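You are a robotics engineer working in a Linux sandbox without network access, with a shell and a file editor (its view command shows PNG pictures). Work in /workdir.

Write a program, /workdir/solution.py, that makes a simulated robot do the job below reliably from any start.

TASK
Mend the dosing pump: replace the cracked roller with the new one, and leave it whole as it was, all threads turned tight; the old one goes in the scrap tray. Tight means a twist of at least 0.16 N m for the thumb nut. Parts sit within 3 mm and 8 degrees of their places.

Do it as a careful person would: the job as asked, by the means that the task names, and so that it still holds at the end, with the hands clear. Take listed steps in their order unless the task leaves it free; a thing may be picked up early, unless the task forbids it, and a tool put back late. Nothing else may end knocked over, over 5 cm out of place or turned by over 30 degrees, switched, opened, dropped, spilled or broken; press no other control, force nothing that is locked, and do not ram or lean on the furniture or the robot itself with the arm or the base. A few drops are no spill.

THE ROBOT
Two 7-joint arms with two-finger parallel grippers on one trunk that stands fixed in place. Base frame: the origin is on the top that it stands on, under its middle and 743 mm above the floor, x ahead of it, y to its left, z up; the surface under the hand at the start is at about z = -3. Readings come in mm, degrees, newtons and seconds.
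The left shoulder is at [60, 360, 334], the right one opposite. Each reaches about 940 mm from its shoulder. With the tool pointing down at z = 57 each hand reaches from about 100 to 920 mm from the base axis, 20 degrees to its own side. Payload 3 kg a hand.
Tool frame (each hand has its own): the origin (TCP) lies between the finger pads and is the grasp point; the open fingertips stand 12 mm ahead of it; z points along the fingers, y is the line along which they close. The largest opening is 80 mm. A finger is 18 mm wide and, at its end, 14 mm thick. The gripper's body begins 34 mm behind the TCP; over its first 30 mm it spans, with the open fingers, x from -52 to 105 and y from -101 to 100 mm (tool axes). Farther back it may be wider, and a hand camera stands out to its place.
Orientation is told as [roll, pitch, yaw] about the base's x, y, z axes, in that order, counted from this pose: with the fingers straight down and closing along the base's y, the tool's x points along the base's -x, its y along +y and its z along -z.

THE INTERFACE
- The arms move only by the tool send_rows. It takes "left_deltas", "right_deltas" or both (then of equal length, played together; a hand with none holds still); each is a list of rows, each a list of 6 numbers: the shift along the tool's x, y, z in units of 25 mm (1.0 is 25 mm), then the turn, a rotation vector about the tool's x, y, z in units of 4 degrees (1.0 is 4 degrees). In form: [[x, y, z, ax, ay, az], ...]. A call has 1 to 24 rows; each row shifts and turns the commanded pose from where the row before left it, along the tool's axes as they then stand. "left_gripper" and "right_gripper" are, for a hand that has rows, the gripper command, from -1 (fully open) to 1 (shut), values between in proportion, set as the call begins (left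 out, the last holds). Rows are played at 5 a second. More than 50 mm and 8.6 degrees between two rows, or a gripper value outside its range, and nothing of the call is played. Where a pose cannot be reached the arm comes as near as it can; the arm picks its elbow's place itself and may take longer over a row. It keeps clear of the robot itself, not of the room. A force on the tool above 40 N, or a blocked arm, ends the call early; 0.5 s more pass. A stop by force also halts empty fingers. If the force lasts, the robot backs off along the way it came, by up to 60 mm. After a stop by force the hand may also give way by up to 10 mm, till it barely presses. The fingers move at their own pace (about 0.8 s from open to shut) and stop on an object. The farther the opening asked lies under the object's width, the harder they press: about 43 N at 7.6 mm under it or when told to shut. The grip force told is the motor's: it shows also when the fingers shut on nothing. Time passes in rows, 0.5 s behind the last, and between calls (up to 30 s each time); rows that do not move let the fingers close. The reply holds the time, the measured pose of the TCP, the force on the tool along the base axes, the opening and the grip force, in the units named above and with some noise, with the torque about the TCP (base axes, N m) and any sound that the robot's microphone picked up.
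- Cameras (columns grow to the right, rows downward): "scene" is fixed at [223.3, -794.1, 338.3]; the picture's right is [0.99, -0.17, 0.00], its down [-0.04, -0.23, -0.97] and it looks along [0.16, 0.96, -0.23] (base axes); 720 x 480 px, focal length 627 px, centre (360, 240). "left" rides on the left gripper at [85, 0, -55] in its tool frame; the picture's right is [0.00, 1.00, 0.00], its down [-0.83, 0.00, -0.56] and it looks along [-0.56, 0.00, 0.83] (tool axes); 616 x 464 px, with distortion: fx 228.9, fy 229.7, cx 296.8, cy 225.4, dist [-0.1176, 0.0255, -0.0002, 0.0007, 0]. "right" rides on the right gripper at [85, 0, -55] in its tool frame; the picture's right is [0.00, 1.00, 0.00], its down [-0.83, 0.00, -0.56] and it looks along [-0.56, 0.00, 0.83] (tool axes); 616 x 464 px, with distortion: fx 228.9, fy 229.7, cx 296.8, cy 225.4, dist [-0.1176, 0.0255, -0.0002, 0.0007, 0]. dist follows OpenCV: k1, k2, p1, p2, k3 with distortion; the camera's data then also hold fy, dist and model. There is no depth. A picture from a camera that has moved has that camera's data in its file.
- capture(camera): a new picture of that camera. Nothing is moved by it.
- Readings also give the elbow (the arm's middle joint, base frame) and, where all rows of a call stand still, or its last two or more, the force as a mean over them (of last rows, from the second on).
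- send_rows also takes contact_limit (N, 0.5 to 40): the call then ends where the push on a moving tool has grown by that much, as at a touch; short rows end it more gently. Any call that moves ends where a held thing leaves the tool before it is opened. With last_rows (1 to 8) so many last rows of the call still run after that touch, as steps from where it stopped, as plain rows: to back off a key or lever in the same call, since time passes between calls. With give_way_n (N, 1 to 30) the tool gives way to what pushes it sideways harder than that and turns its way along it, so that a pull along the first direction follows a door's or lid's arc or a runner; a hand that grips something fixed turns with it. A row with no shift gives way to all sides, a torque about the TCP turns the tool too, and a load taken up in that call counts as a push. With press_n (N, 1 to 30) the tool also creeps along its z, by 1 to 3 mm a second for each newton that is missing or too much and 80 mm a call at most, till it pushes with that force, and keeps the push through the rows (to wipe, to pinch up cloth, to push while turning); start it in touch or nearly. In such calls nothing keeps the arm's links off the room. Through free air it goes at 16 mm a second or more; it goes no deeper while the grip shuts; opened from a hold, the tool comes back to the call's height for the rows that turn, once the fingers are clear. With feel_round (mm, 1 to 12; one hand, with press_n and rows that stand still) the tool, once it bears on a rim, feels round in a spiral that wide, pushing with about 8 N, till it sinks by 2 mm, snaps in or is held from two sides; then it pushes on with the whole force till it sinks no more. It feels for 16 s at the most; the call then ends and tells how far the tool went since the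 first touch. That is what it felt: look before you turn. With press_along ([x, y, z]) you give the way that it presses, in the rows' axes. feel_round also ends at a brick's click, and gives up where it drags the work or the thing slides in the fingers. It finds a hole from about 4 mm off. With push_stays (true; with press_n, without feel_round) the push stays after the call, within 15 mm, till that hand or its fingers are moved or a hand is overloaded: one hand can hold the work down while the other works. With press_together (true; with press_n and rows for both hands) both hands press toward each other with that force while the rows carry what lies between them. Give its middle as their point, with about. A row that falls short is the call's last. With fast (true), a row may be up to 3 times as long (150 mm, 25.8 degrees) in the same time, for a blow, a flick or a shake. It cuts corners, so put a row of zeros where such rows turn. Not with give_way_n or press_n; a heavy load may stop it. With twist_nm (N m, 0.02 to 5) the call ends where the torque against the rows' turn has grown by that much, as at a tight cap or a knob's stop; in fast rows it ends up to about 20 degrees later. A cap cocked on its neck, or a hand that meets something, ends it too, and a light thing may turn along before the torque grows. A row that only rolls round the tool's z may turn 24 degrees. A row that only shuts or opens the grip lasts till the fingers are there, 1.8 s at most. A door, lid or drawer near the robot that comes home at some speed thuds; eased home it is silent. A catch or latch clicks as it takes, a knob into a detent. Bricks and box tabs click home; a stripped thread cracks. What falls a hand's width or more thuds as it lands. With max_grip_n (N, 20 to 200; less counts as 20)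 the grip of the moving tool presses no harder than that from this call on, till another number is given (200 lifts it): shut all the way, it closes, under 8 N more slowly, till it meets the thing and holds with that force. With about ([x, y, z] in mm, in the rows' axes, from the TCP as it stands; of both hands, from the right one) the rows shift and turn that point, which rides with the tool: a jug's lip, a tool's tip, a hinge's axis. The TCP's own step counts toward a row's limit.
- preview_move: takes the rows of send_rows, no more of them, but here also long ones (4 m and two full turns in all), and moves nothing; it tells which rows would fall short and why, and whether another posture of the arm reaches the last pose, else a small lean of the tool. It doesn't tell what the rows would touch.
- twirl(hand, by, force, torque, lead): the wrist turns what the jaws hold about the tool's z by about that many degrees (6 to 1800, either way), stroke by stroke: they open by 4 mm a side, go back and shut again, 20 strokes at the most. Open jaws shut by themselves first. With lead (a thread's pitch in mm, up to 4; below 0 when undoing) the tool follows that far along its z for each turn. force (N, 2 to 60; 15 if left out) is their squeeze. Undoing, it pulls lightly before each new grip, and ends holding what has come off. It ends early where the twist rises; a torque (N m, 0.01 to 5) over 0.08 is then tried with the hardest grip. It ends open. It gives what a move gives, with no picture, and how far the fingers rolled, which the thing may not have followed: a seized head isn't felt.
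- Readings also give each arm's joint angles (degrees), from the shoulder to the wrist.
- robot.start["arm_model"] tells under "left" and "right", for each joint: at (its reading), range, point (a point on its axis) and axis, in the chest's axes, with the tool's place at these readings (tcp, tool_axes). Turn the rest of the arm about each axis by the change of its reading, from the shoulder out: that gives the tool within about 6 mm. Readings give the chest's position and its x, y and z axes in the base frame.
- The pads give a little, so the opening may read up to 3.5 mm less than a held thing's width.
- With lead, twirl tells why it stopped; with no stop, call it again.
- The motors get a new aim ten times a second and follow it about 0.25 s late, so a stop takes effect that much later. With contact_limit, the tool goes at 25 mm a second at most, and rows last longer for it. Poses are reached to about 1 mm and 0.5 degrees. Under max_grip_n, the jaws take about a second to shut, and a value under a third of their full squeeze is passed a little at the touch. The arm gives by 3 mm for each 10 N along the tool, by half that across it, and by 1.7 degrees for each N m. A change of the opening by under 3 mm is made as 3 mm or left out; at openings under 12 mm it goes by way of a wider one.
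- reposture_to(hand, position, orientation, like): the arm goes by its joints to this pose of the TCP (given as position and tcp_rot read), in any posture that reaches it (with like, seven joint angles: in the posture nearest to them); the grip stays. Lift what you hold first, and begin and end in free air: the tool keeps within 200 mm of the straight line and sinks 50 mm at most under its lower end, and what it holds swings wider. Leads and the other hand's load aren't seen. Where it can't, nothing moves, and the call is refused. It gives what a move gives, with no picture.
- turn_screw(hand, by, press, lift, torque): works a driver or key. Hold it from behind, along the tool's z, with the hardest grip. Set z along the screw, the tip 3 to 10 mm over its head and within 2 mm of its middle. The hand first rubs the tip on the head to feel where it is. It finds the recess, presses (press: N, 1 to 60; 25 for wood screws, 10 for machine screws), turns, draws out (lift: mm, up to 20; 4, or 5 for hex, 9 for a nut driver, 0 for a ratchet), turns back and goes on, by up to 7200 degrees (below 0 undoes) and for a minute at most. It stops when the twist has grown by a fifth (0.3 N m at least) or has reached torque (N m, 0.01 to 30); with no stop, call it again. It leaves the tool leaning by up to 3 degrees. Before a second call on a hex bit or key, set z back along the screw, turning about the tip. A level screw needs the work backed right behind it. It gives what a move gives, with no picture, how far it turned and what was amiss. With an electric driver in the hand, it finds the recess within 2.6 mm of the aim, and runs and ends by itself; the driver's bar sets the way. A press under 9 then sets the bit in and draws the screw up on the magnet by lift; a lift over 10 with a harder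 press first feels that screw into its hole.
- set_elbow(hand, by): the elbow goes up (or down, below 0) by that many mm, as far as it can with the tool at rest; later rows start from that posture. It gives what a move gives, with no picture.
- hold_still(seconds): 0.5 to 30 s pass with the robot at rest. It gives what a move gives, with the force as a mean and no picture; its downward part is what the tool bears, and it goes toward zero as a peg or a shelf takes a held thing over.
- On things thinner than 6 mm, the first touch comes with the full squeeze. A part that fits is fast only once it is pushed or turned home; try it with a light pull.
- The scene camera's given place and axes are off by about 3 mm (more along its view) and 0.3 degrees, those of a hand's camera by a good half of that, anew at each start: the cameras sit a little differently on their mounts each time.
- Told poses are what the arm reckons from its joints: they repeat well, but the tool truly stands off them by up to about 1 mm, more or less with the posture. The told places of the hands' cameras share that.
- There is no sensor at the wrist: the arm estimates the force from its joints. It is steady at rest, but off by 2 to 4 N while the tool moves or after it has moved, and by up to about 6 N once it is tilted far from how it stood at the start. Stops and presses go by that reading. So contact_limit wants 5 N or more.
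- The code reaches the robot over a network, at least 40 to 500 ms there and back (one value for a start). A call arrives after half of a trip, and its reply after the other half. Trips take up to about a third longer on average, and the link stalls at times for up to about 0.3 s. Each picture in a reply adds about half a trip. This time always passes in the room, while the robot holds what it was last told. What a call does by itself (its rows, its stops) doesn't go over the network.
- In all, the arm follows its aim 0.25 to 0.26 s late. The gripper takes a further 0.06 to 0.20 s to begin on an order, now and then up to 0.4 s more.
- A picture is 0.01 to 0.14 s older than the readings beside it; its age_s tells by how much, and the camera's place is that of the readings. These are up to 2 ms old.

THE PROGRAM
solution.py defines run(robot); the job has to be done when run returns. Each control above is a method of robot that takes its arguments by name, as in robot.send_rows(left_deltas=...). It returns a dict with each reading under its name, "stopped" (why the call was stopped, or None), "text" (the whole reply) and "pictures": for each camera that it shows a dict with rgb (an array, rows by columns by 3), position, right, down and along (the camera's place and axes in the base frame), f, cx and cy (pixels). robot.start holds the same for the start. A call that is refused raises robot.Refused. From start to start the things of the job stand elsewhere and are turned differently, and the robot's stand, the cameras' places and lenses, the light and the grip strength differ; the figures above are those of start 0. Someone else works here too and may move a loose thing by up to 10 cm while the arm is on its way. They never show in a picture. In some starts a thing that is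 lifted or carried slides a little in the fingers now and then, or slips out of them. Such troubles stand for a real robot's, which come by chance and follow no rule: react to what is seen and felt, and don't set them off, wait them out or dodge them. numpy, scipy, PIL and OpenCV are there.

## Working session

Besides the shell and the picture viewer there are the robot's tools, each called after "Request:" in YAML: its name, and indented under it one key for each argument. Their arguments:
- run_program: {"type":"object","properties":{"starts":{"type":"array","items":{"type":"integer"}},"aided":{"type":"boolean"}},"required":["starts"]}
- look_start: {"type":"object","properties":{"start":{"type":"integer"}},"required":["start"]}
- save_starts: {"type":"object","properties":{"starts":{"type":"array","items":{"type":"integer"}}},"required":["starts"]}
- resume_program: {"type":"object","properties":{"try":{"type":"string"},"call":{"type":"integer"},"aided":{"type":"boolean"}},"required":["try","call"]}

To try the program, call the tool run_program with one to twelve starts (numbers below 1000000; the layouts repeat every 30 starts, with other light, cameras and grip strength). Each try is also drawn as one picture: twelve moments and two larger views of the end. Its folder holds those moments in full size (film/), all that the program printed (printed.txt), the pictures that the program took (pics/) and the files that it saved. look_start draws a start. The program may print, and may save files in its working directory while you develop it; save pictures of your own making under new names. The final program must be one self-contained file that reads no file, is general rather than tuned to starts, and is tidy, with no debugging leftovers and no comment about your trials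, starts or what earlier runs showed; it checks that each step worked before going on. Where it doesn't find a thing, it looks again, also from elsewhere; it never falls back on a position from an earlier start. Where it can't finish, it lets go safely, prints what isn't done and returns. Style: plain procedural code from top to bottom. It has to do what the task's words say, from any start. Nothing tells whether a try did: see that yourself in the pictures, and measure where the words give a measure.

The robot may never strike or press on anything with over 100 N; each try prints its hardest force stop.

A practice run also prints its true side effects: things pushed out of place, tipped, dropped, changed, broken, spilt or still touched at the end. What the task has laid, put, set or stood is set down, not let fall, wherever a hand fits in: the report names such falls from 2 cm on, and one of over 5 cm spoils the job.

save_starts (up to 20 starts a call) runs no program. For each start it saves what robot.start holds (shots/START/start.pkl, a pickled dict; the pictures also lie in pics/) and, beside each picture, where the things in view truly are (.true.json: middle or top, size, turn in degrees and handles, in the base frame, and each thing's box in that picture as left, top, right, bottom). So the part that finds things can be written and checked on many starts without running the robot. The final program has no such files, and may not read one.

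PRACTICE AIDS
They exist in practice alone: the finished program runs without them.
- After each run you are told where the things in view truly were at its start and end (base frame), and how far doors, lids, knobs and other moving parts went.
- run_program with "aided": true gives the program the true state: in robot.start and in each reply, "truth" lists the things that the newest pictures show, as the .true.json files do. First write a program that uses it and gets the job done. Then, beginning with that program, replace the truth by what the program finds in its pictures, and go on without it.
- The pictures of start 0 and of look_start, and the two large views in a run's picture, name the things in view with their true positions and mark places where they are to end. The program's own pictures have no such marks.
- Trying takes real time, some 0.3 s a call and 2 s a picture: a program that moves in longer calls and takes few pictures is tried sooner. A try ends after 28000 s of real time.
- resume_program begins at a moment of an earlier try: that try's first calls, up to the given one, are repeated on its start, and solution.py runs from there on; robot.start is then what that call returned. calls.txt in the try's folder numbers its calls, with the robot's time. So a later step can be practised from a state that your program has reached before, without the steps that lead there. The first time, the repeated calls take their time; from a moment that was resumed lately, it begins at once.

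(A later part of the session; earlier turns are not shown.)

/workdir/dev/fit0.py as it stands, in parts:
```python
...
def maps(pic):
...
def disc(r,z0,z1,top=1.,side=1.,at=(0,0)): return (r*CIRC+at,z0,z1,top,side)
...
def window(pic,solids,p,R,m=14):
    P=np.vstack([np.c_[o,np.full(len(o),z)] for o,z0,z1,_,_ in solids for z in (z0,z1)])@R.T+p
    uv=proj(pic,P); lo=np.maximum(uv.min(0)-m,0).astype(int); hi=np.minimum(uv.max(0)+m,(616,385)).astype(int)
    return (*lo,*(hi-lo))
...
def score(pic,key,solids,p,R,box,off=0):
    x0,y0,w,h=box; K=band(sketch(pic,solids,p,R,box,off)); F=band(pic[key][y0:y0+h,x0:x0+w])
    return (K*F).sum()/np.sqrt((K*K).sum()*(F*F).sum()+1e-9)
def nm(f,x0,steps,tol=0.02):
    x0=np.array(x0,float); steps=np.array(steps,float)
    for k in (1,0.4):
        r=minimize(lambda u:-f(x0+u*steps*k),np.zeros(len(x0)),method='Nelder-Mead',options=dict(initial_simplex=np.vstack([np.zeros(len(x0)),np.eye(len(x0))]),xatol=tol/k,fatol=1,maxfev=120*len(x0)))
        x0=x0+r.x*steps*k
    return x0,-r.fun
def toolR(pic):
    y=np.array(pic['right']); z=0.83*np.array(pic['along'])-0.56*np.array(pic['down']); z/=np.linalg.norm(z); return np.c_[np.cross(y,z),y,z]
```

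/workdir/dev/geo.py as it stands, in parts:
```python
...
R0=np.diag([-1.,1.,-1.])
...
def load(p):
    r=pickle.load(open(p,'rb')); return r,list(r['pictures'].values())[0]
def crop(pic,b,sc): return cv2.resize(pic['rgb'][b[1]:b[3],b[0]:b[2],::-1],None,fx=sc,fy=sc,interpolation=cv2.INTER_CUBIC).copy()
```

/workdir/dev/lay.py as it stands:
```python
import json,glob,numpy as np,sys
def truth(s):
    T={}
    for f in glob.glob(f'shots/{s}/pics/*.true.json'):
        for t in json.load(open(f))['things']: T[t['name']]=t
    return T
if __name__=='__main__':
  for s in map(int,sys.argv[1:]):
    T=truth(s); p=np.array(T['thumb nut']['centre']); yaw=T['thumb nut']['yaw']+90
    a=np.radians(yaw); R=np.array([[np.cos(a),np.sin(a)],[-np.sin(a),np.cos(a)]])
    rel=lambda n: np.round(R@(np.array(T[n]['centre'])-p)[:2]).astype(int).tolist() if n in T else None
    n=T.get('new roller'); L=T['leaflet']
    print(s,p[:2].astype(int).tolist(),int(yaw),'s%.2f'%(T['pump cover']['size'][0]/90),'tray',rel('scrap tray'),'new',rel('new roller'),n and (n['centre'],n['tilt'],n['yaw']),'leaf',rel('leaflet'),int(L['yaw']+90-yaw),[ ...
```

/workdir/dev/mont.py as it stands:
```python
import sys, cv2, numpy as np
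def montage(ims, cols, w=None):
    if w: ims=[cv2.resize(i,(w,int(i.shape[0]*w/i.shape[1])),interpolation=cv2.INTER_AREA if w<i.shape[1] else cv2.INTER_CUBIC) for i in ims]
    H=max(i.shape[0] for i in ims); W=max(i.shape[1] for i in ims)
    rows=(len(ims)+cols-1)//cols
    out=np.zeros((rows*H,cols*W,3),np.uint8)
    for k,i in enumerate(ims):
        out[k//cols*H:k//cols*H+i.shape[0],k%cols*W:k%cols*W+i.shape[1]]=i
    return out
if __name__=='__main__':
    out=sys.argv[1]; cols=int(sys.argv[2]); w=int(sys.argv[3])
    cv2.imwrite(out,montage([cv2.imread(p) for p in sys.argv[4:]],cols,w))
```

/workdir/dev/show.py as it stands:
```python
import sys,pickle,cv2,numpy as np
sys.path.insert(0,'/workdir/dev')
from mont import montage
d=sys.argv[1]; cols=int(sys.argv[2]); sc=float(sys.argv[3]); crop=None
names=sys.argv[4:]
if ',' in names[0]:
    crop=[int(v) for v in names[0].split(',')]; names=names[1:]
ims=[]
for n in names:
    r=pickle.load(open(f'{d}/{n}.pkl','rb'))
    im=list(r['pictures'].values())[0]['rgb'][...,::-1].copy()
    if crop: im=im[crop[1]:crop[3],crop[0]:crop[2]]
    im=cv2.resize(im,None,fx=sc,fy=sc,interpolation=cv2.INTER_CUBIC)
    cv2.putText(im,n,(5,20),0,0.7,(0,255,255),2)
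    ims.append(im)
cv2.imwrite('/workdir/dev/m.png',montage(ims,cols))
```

```bash
cd /workdir/dev; cat > t6.py <<'E'
from fit0 import *
from lay import truth
I=np.eye(3); ims=[]
for s in (1,2,3,4,9,11):
    T=truth(s); sc=T['pump cover']['size'][0]/90; top=T['pump cover']['foot_top_z'][1]; c=np.array(T['thumb nut']['centre'])
    V=[maps(load(f'runs/016_start{s}/{n}.pkl')[1]) for n in ('k0','k1','k2')]
    for v in V: v['lit']=1-v['dark']
    pk=np.array([c[0],c[1],top]); kn=[disc(14.15*sc,-12*sc,0)]; B=[window(v,kn,pk,I) for v in V]
    f=lambda y:np.mean([score(v,'dark',kn,y[:3],I,b,toolR(v)@[y[3],y[4],0]) for v,b in zip(V,B)])
    y,qk=nm(f,[*pk,0,0],[1.5]*5); e=np.r_[y[3:],0]
    rim=lambda r,z:[disc(r,z,z)]
    B=[window(v,rim(45,-15),pk,I) for v in V]
    f=lambda u:np.mean([score(v,'lit',rim(*u),y[:3],I,b,toolR(v)@e) for v,b in zip(V,B)])
    u,q=nm(f,[44.5*sc,-15],[1,2])
    print(s,np.round(y[:3]-pk,1),np.round(e,1),'rim',np.round(u/sc,1),'%.2f'%q)
    r,pic=load(f'runs/016_start{s}/k3.pkl'); ims.append(crop(pic,(190,190,400,360),3))
cv2.imwrite('m.png',montage(ims,3))
E
python t6.py; grep -h "T pump cover" runs/016_start4/printed.txt | head -3
```

```text
1 [ 0.2 -0.1  2. ] [ 0.  -0.4  0. ] rim [ 45.3 -19.5] 0.35
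2 [-0.5  0.  -4.3] [4.4 0.3 0. ] rim [ 45.2 -19.3] 0.34
3 [ 0.2 -0.1  0.6] [ 0.8 -0.2  0. ] rim [ 45.4 -18.6] 0.34
4 [0.6 0.3 0.4] [0.9 1.8 0. ] rim [ 45.1 -19.3] 0.32
9 [ 0.4 -0.8 -2.9] [1.  0.1 0. ] rim [ 45.2 -19.4] 0.35
11 [-0.4 -0.6  1.7] [0.9 1.3 0. ] rim [ 45. -19.] 0.34
         T pump cover [338.0, 65.0, 79.0] -88.0 0 [40.0, 118.0] rel [  0.2   0.1 -34.1]
         T pump cover [338.0, 66.0, 94.0] -88.0 0 [55.0, 133.0] rel [  0.4   0.4 -34.7]
         T pump cover [338.0, 64.0, 149.0] -88.0 0 [110.0, 189.0] rel [  1.   -0.2 -34.7]
```

View /workdir/dev/m.png

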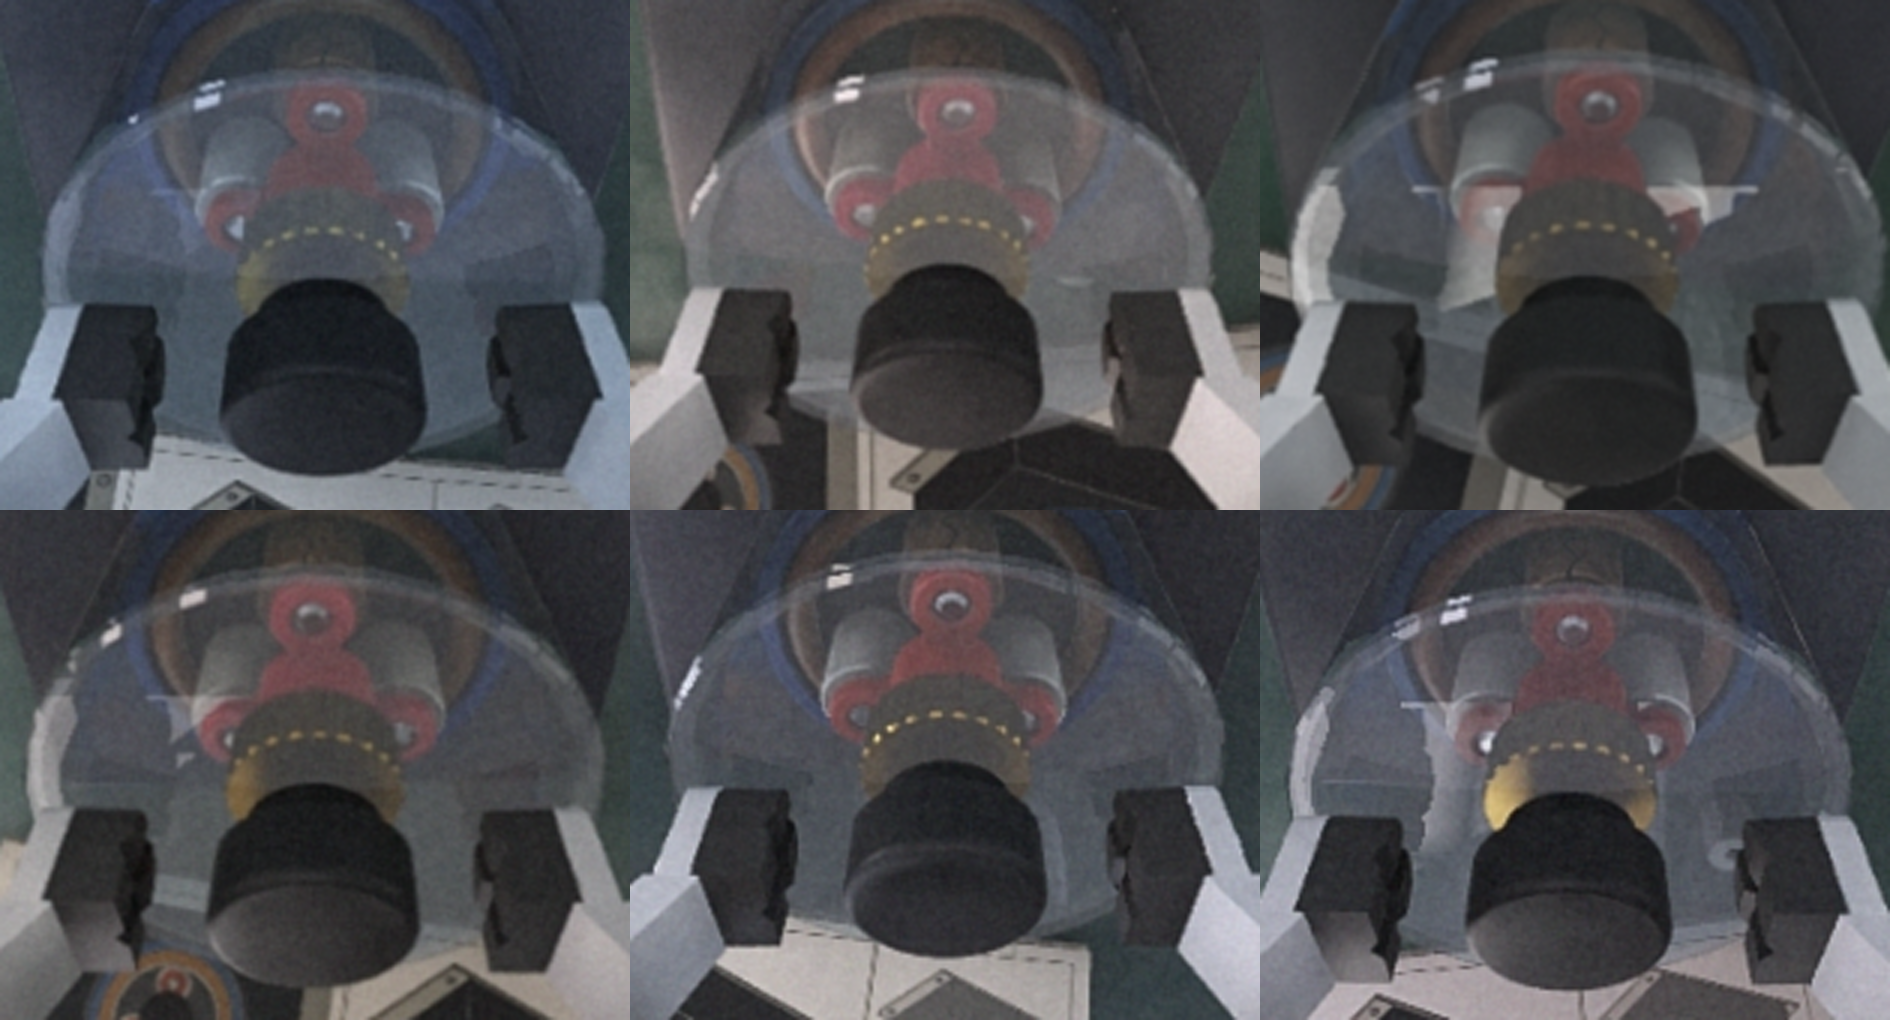

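```bash
cd /workdir/dev; cat > t7.py <<'E'
from fit0 import *
from lay import truth
import re
I=np.eye(3)
def plate(sc,rl=7.5,rh=11,ra=4.5,R0=18.5,t=5):
    out=[]
    for a in np.radians([180,60,-60]):
        d=np.array([np.cos(a),np.sin(a)]); n=np.array([-d[1],d[0]])
        out+=[(np.array([n*ra,-n*ra,d*R0-n*ra,d*R0+n*ra])*sc,0,t*sc,1,1),disc(rl*sc,0,t*sc,at=d*R0*sc),disc(3.3*sc,t*sc,t*sc,0,at=d*R0*sc)]
    return out+[disc(rh*sc,0,13*sc)]
for s in range(1,13):
    T=truth(s); top=T['pump cover']['foot_top_z'][1]; c=np.array(T['thumb nut']['centre'])
    sc=T['pump cover']['size'][0]/90
    r4=load(f'runs/016_start{s}/k4.pkl')[0]; r5=load(f'runs/016_start{s}/k5.pkl')[0]
    txt=open(f'runs/016_start{s}/printed.txt').read(); drop=float(re.search(r'base height (\S+)',txt).group(1))*sc
    H=[maps(load(f'runs/016_start{s}/{n}.pkl')[1]) for n in ('h0','h1','h2','h3')]
    p=np.array([c[0],c[1],top-128*sc]); 
    ring=lambda ro,ri,z:[disc(ro*sc,49.5*sc,z*sc),disc(ri*sc,z*sc,z*sc,0)]
    nut=[disc(14*sc,88*sc,103*sc)]
    B=[window(v,ring(41,37,60),p,I) for v in H]; Bn=[window(v,nut,p,I) for v in H]
    f=lambda x:np.mean([score(v,'blue',ring(*x[5:]),x[:3],I,b,toolR(v)@[x[3],x[4],0])+score(v,'yellow',nut,x[:3],I,bn,toolR(v)@[x[3],x[4],0]) for v,b,bn in zip(H,B,Bn)])/2
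    x,q=nm(f,[*p,1,0,41,37,60],[1.5]*5+[.5,.5,1]); e=np.r_[x[3:5],0]
    yaw=T['thumb nut']['yaw']+90; Rz=lambda a:Rot.from_euler('z',a,degrees=True).as_matrix()
    pp=x[:3]+[0,0,75*sc]; hide=[disc(14.3*sc,13*sc,28*sc,0,0)]
    B=[window(v,plate(sc),pp,Rz(yaw)) for v in H]
    f=lambda u:np.mean([score(v,'red',plate(sc,*u[1:])+hide,pp,Rz(u[0]),b,toolR(v)@e) for v,b in zip(H,B)])
    u,qp=nm(f,[yaw,7.5,11,4.5,18.5,5],[3,.5,.5,.5,.5,.5])
    print(s,'%.3f'%sc,'w',r4['left_width'],r5['left_width'],r4['left_gripper_force'],'w/27.9 %.3f'%(r4['left_width']/27.9),'drop %.3f'%(drop/48.85),'|',np.round(x[:3]-p,1),np.round(e[:2],1),np.round(x[5:],1),'%.2f'%q,'| dyaw %.1f'%(u[0]-yaw),np.round(u[1:],1),'%.2f'%qp)
E
python t7.py
```

```text
1 0.956 w 26.6 26.6 42.2 w/27.9 0.953 drop 0.956 | [0.3 0.1 3.1] [ 0.8 -0.1] [42.  36.7 58.3] 0.65 | dyaw 0.1 [ 7.4 11.3  5.4 18.7  2.7] 0.66
2 0.956 w 26.6 26.6 40.0 w/27.9 0.953 drop 0.952 | [-0.2 -0.2 -2.2] [4.  0.5] [41.3 36.4 59.4] 0.67 | dyaw -0.7 [ 7.4 11.5  5.6 18.5  3.4] 0.64
3 1.022 w 28.9 28.9 35.2 w/27.9 1.036 drop 1.026 | [0.1 0.  2.2] [ 0.8 -0.2] [41.3 36.3 60.1] 0.63 | dyaw 0.1 [ 7.1 10.7  5.2 18.6  3.8] 0.64
4 1.000 w 28.2 28.2 35.8 w/27.9 1.011 drop 1.003 | [ 0.9 -0.1  1.2] [1.3 1.6] [42.  36.3 59.5] 0.63 | dyaw -0.7 [ 7.7 11.5  5.4 18.5  3.5] 0.59
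5 0.956 w 26.6 26.6 38.0 w/27.9 0.953 drop 0.956 | [-0.6  0.  -0.1] [2.  1.1] [41.5 36.3 59.6] 0.65 | dyaw -0.4 [ 7.4 11.1  5.4 18.5  3.2] 0.63
6 0.956 w 26.8 26.8 38.6 w/27.9 0.961 drop 0.960 | [ 0.4 -0.3  3.6] [ 0.2 -0.7] [41.8 36.2 59.4] 0.65 | dyaw 0.0 [ 7.2 11.1  5.8 18.6  3.2] 0.57
7 0.967 w 26.9 26.9 36.1 w/27.9 0.964 drop 0.966 | [-0.2  0.4  1.2] [1.1 0.8] [41.5 36.5 60.2] 0.63 | dyaw 0.3 [ 7.  10.7  5.  18.7  4. ] 0.63
8 0.978 w 27.0 27.0 46.2 w/27.9 0.968 drop 0.972 | [-1.2  0.1 -0.9] [1.9 0.7] [41.6 36.4 59.9] 0.63 | dyaw -0.5 [ 7.4 10.8  5.2 18.5  4.2] 0.62
9 0.989 w 27.7 27.7 35.9 w/27.9 0.993 drop 0.983 | [ 0.9 -0.6 -1.7] [0.8 0.6] [41.3 36.5 59.5] 0.59 | dyaw -0.2 [ 7.3 11.1  5.2 18.5  3.6] 0.63
10 0.956 w 26.6 26.6 41.1 w/27.9 0.953 drop 0.962 | [-0.1 -0.5  1.9] [-1.2  1.1] [41.7 35.9 59.9] 0.63 | dyaw -0.1 [ 7.2 10.9  5.2 18.5  3.2] 0.63
11 0.956 w 26.6 26.6 44.7 w/27.9 0.953 drop 0.950 | [-0.4 -0.6  2.4] [0.9 1.7] [41.4 36.1 60.5] 0.58 | dyaw 0.2 [ 6.9 10.6  4.9 18.6  4.1] 0.61
12 0.956 w 26.6 26.6 43.9 w/27.9 0.953 drop 0.954 | [ 0.6 -0.1  0.4] [1.5 0.8] [41.9 36.3 59.3] 0.65 | dyaw 0.3 [ 7.3 11.2  5.4 18.6  3.6] 0.66
```

```bash
cd /workdir; ls runs/007_start0/*.pkl runs/008_start0/*.pkl runs/010_start0/*.pkl | xargs -n1 basename | tr '\n' ' '
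```

```text
n0.pkl n1.pkl n2.pkl p0.pkl p1.pkl p2.pkl p3.pkl p4.pkl p5.pkl p6.pkl p7.pkl p8.pkl r0.pkl r1.pkl r2.pkl r3.pkl a0.pkl a1.pkl a2.pkl a3.pkl a4.pkl a5.pkl a6.pkl a7.pkl a8.pkl a9.pkl b0.pkl a0.pkl a1.pkl a2.pkl a3.pkl a4.pkl a5.pkl a6.pkl a7.pkl a8.pkl 
```

```bash
cd /workdir; python dev/show.py runs 6 1.4 190,130,410,380 007_start0/n0 007_start0/n1 007_start0/p1 007_start0/p2 007_start0/p3 007_start0/p4 007_start0/p5 007_start0/p6 007_start0/r0 007_start0/r1 008_start0/a0 008_start0/a1 008_start0/a2 008_start0/a3 008_start0/a4 008_start0/a5 008_start0/a6 008_start0/a7 008_start0/a8 008_start0/a9 008_start0/b0 010_start0/a1 010_start0/a2 010_start0/a6
```

```text
(no output)
```

View /workdir/dev/m.png

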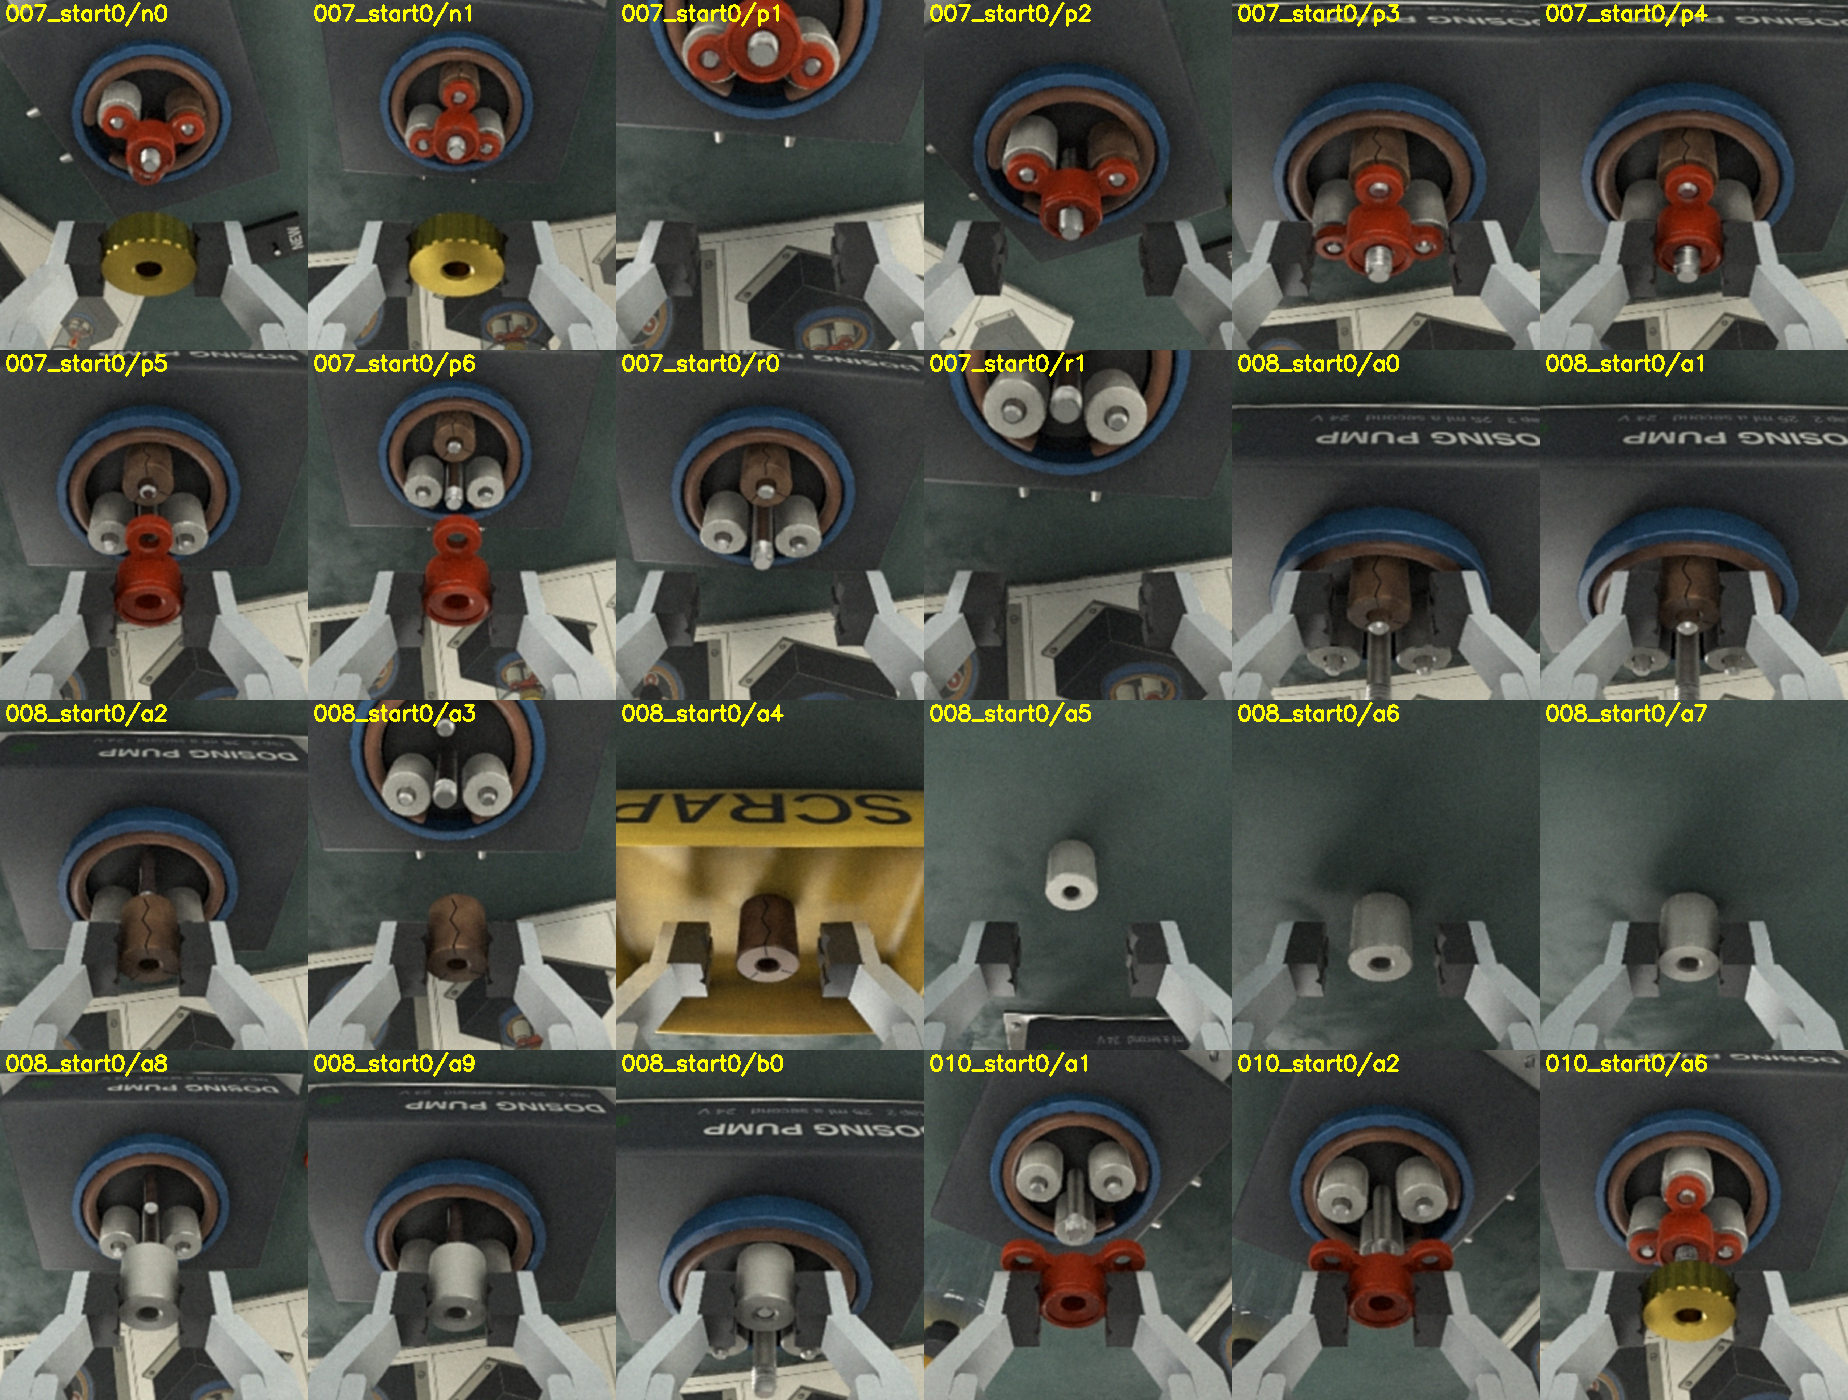

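```bash
cd /workdir; cut -c1-150 runs/016_start4/printed.txt | grep -v "^ *T " | sed -n 3,50p | awk '{$1=$1};1' | sed 's/ w .*//'
```

```text
5.4 move [489.1 310. 420.9] [489.1, 309.9, 420.9] [0.0, 0.0, 0.0] F [-0.9, -1.1, -1.5]
7.1 move [400. 200. 340.] [399.9, 199.4, 339.8] [0.1, 19.7, -0.2] F [0.9, 1.6, -0.9]
9.8 move [ 400. -100. 340.] [399.8, -100.2, 339.4] [0.1, 19.7, -0.2] F [0.6, 1.2, -2.0]
11.7 move [520. 50. 345.] [520.2, 50.6, 344.7] [-0.2, 20.2, -0.2] F [1.0, 2.4, -1.8]
13.9 move [330. 50. 300.] [329.3, 50.4, 299.3] [0.0, -0.1, 0.2] F [-1.6, -0.7, -0.2]
15.6 move [398. 65. 168.] [397.2, 65.4, 167.2] [0.1, 0.1, 0.2] F [0.4, 0.8, 0.5]
17.9 move [338. 65. 148.] [337.6, 65.1, 147.5] [-0.1, -0.2, -60.0] F [0.1, 1.0, -2.5]
20.2 move [338. 65. 148.] [337.3, 65.0, 147.8] [-0.1, 0.0, 0.0] F [-0.4, -0.5, 0.0]
21.2 move [338. 65. 121.] [337.1, 64.6, 120.8] [-0.1, 0.0, -0.1] F [1.0, 0.8, 0.3]
23.4 move [338. 65. 106.] [337.6, 64.5, 111.9] [-0.1, 0.0, -0.1] F [-0.5, -0.1, 0.1]
touch -18.099999999999994 1.0
24.2 move [337.6 64.5 113.4] [337.8, 64.8, 113.1] [-0.1, 0.0, 0.0] F [-0.6, 1.4, -0.5]
25.5 jaws [337.8, 64.9, 113.1] [-0.1, 0.0, -0.1] F [-0.81, 1.72, -0.37]
27.8 move [337.6 64.5 128.4] [337.6, 65.6, 128.7] [-0.1, 0.0, -0.1] F [-0.6, 1.5, -1.7]
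29.4 move [337.6 64.5 183.4] [337.0, 64.2, 183.7] [0.3, 0.1, 0.0] F [1.0, 0.9, -1.8]
31.6 move [343.3 -87.9 183.4] [342.9, -87.8, 183.1] [0.1, 0.0, 0.1] F [-1.0, 1.1, -2.5]
33.9 move [343.3 -87.9 73.6] [343.8, -87.4, 73.6] [0.1, 0.0, 0.1] F [-1.1, 1.2, -0.8]
36.0 move [343.3 -87.9 53.6] [343.9, -88.3, 64.1] [0.0, 0.0, 0.1] F [0.2, 0.8, 0.6]
base height 49.0
37.2 jaws [343.4, -87.3, 64.3] [0.0, 0.0, 0.1] F [0.49, 0.6, -0.44]
38.0 move [343.9 -88.3 99.1] [343.7, -87.1, 98.7] [0.0, 0.0, 0.1] F [0.1, 0.0, -0.8]
39.1 move [343.3 -87.9 158. ] [342.2, -86.8, 157.7] [0.0, 0.0, 0.2] F [-1.9, 0.3, -2.2]
40.8 move [338. 65. 123.] [337.2, 66.5, 123.7] [-0.2, 0.0, 0.2] F [-1.4, -1.4, -2.4]
41.9 move [398. 65. 123.] [397.6, 66.3, 123.1] [0.1, 0.2, 0.1] F [0.3, 0.2, -1.7]
44.8 move [338. 65. 123.] [336.7, 66.0, 122.9] [0.2, 0.0, -80.0] F [-0.8, 1.4, -1.0]
47.7 move [338. 65. 123.] [337.5, 65.2, 123.5] [0.1, 0.0, -160.2] F [0.8, 1.7, -0.9]
53.1 move [338. 65. 123.] [337.3, 66.2, 123.7] [0.2, -0.1, 0.1] F [1.3, -0.3, -0.5]
55.4 move [398. 304. 120.] [397.3, 305.2, 120.9] [0.1, 0.0, -0.2] F [1.1, 0.9, -1.6]
57.9 move [338. 65. 133.] [337.0, 65.3, 133.4] [0.2, -0.1, -0.1] F [0.6, 0.7, -0.3]
59.5 move [343.3 -87.9 133. ] [342.5, -87.6, 132.4] [0.4, 0.0, -0.1] F [0.6, -0.5, -0.6]
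60.4 move [344. -87. 99.1] [343.3, -86.9, 98.2] [0.2, 0.0, -0.1] F [1.5, -0.1, 1.3]
62.4 move [344. -87. 64.1] [343.5, -86.4, 63.7] [0.2, -0.1, -0.1] F [-0.2, 1.1, 0.1]
63.6 jaws [343.5, -86.3, 63.7] [0.2, -0.1, -0.1] F [-0.25, 1.1, 0.27]
65.7 move [344. -87. 183.1] [343.4, -86.3, 183.4] [0.2, 0.0, -0.2] F [1.5, 0.5, -1.9]
67.9 move [338. 65. 183.1] [337.0, 65.4, 183.6] [0.2, -0.1, -0.1] F [-0.3, -0.2, -0.9]
69.4 move [338. 65. 128.1] [337.1, 66.1, 128.0] [0.2, 0.0, -0.1] F [-1.5, 0.7, -1.7]
72.5 move [338. 65. 108.1] [337.5, 65.1, 114.2] [0.2, 0.0, -0.1] F [-1.5, 0.1, 1.1]
rest 1.1000000000000085
73.5 jaws [337.5, 65.2, 114.1] [0.2, 0.0, -0.1] F [-0.98, 0.03, -0.54]
74.5 jaws [337.5, 65.2, 114.1] [0.3, 0.0, -0.1] F [-0.98, 0.07, -0.66]
75.8 push [337.6, 65.0, 113.9] [0.4, -0.2, -0.1] F [-1.2, 0.16, 5.35]
77.2 push [338.0, 64.6, 113.6] [0.3, -0.2, -0.1] F [-1.49, 0.26, 12.47]
78.6 push [337.7, 64.9, 112.7] [0.3, -0.2, -0.1] F [-2.25, 2.15, 14.56]
80.0 push [337.7, 64.9, 112.7] [0.2, -0.2, -0.1] F [-6.91, 3.82, 24.19]
80.8 move [337.5 65.1 113.2] [337.7, 65.0, 112.7] [0.2, -0.2, -0.1] F [2.5, -2.4, 1.0]
home -0.3999999999999915
82.2 jaws [337.7, 64.9, 112.7] [0.2, -0.2, -0.2] F [-1.04, 0.09, 0.98]
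83.0 move [338. 65. 148.] [338.3, 65.8, 147.5] [-0.2, 0.1, -0.1] F [-0.2, -0.9, -1.7]
```

```bash
cd /workdir; grep -h -i "twirl" runs/0{05,06,07,11,12,13,14,15}_start0/printed.txt | cut -c1-420 | head -24; grep -h -i -m3 "fall short" runs/*/printed.txt | cut -c1-600 | head -5
```

```text
[274, 348, 15] 0 2 left hand would fall short: row 1, 2 (row 1: joint 4 at its end (1 is at the shoulder); short by 92.0 mm and 0.0 degrees; another posture of the arm reaches the last pose)
[274, 348, 15] 90 3 left hand would fall short: row 2, 3 (row 2: the arm would meet the robot's body; short by 91.0 mm and 30.0 degrees; another posture of the arm reaches the last pose)
[274, 348, 15] 180 4 left hand would fall short: row 3, 4 (row 3: the arm would meet the robot's body; short by 91.0 mm and 59.0 degrees; another posture of the arm reaches the last pose)
```

```bash
cd /workdir; grep -h -i -E "strokes|rolled|come off|twist at" runs/*/printed.txt | cut -c1-480 | awk '{$1=$1};1' | head -16; grep -h -E "twirl" runs/0{11,12,13}_start0/calls.txt | head -20; grep -h "fall short" runs/*/printed.txt | cut -c1-260 | sed -n '4,200p' | shuf -n 10 --random-source=solution.py
```

```text
fingers rolled: -770.0
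strokes: 5
| fingers rolled: -910.0
| strokes: 6
| fingers rolled: -720.0
| strokes: 5
| stopped: it has come off its thread and is still held
| fingers rolled: 930.0
| strokes: 6
| fingers rolled: 910.0
| strokes: 6
| fingers rolled: 540.0
| strokes: 6
| stopped: the twist at the wrist rose to the torque asked for
{'stopped': 'the twist at the wrist rose to the torque asked for', 'text': 'clock: 649.1\nleft_position: [362.6, 100.4, 100.6]\nleft_tcp_rot: [0.4, -0.6, -55.6]\nleft_contact_force: [-0.9, -0.6, 1.8]\nleft_mean force: [-0.93, -0.57, 1.79]\nleft_ft_torque: [-0.14, -0.24, 0.08]\nleft_width: 44.1\nleft_gripper_force: 0.1\nleft_joint angles: [-54.6, -26.4, 105.4, 152.6, 54.7, 31.1, -53.2]\nleft_elbow: [31.9, 183.9, 606.9]\nright_position: [400.5, -449.8, 380.0]\nright_tcp_rot: [0
| fingers rolled: 2.0
16 93.5 s twirl
17 168.6 s twirl
19 229.1 s twirl
184 525.3 s twirl
187 590.6 s twirl
188 649.1 s twirl
16 93.5 s twirl
17 168.6 s twirl
19 229.1 s twirl
184 525.3 s twirl
187 590.6 s twirl
188 649.1 s twirl
240 738.6 s twirl
241 749.4 s twirl
242 765.9 s twirl
243 789.9 s twirl
244 805.5 s twirl
16 93.5 s twirl
17 168.6 s twirl
19 229.1 s twirl
[236, 335, 15] -90 3 left hand would fall short: row 2, 3 (row 2: joint 2, 4 at its end (1 is at the shoulder); short by 111.0 mm and 36.0 degrees; no clear posture reaches the last pose from here; it does with the tool turned by [0.0, 30.0, 0.0] degrees about
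[459, 396, 15] 180 4 left hand would fall short: row 3, 4 (row 3: joint 7 at its end (1 is at the shoulder); short by 8.0 mm and 4.0 degrees; another posture of the arm reaches the last pose)
[228, -324, 20] 0 3 left hand would fall short: row 2, 3 (row 2: the arm would meet the other arm; short by 11.0 mm and 0.0 degrees; no clear posture reaches the last pose from here; it does with the tool turned by [-21.0, 21.0, 0.0] degrees about the base axe
[274, 348, 15] -90 3 left hand would fall short: row 2, 3 (row 2: joint 4 at its end (1 is at the shoulder); short by 92.0 mm and 30.0 degrees; another posture of the arm reaches the last pose)
[236, 335, 15] 0 2 left hand would fall short: row 1, 2 (row 1: joint 2, 4 at its end (1 is at the shoulder); short by 111.0 mm and 0.0 degrees; no clear posture reaches the last pose from here; it does with the tool turned by [0.0, 30.0, 0.0] degrees about th
[236, 335, 15] 90 3 left hand would fall short: row 2, 3 (row 2: joint 2, 4 at its end (1 is at the shoulder); short by 111.0 mm and 36.0 degrees; no clear posture reaches the last pose from here; it does with the tool turned by [0.0, 30.0, 0.0] degrees about 
[228, -324, 20] 180 4 left hand would fall short: row 2, 3, 4 (row 2: the arm would meet the robot's body; short by 77.0 mm and 27.0 degrees; another posture of the arm reaches the last pose)
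[236, 335, 15] 180 4 left hand would fall short: row 2, 3, 4 (row 2: joint 2, 4 at its end (1 is at the shoulder); short by 18.0 mm and 11.0 degrees; another posture of the arm reaches the last pose)
[228, -324, 20] -90 3 left hand would fall short: row 2, 3 (row 2: the arm would meet the other arm; short by 7.0 mm and 1.0 degrees; no clear posture reaches the last pose from here; it does with the tool turned by [0.0, 30.0, 0.0] degrees about the base axes
[381, -307, 20] 180 4 left hand would fall short: row 2, 3, 4 (row 2: the arm would meet the robot's body; short by 54.0 mm and 20.0 degrees; another posture of the arm reaches the last pose)
```

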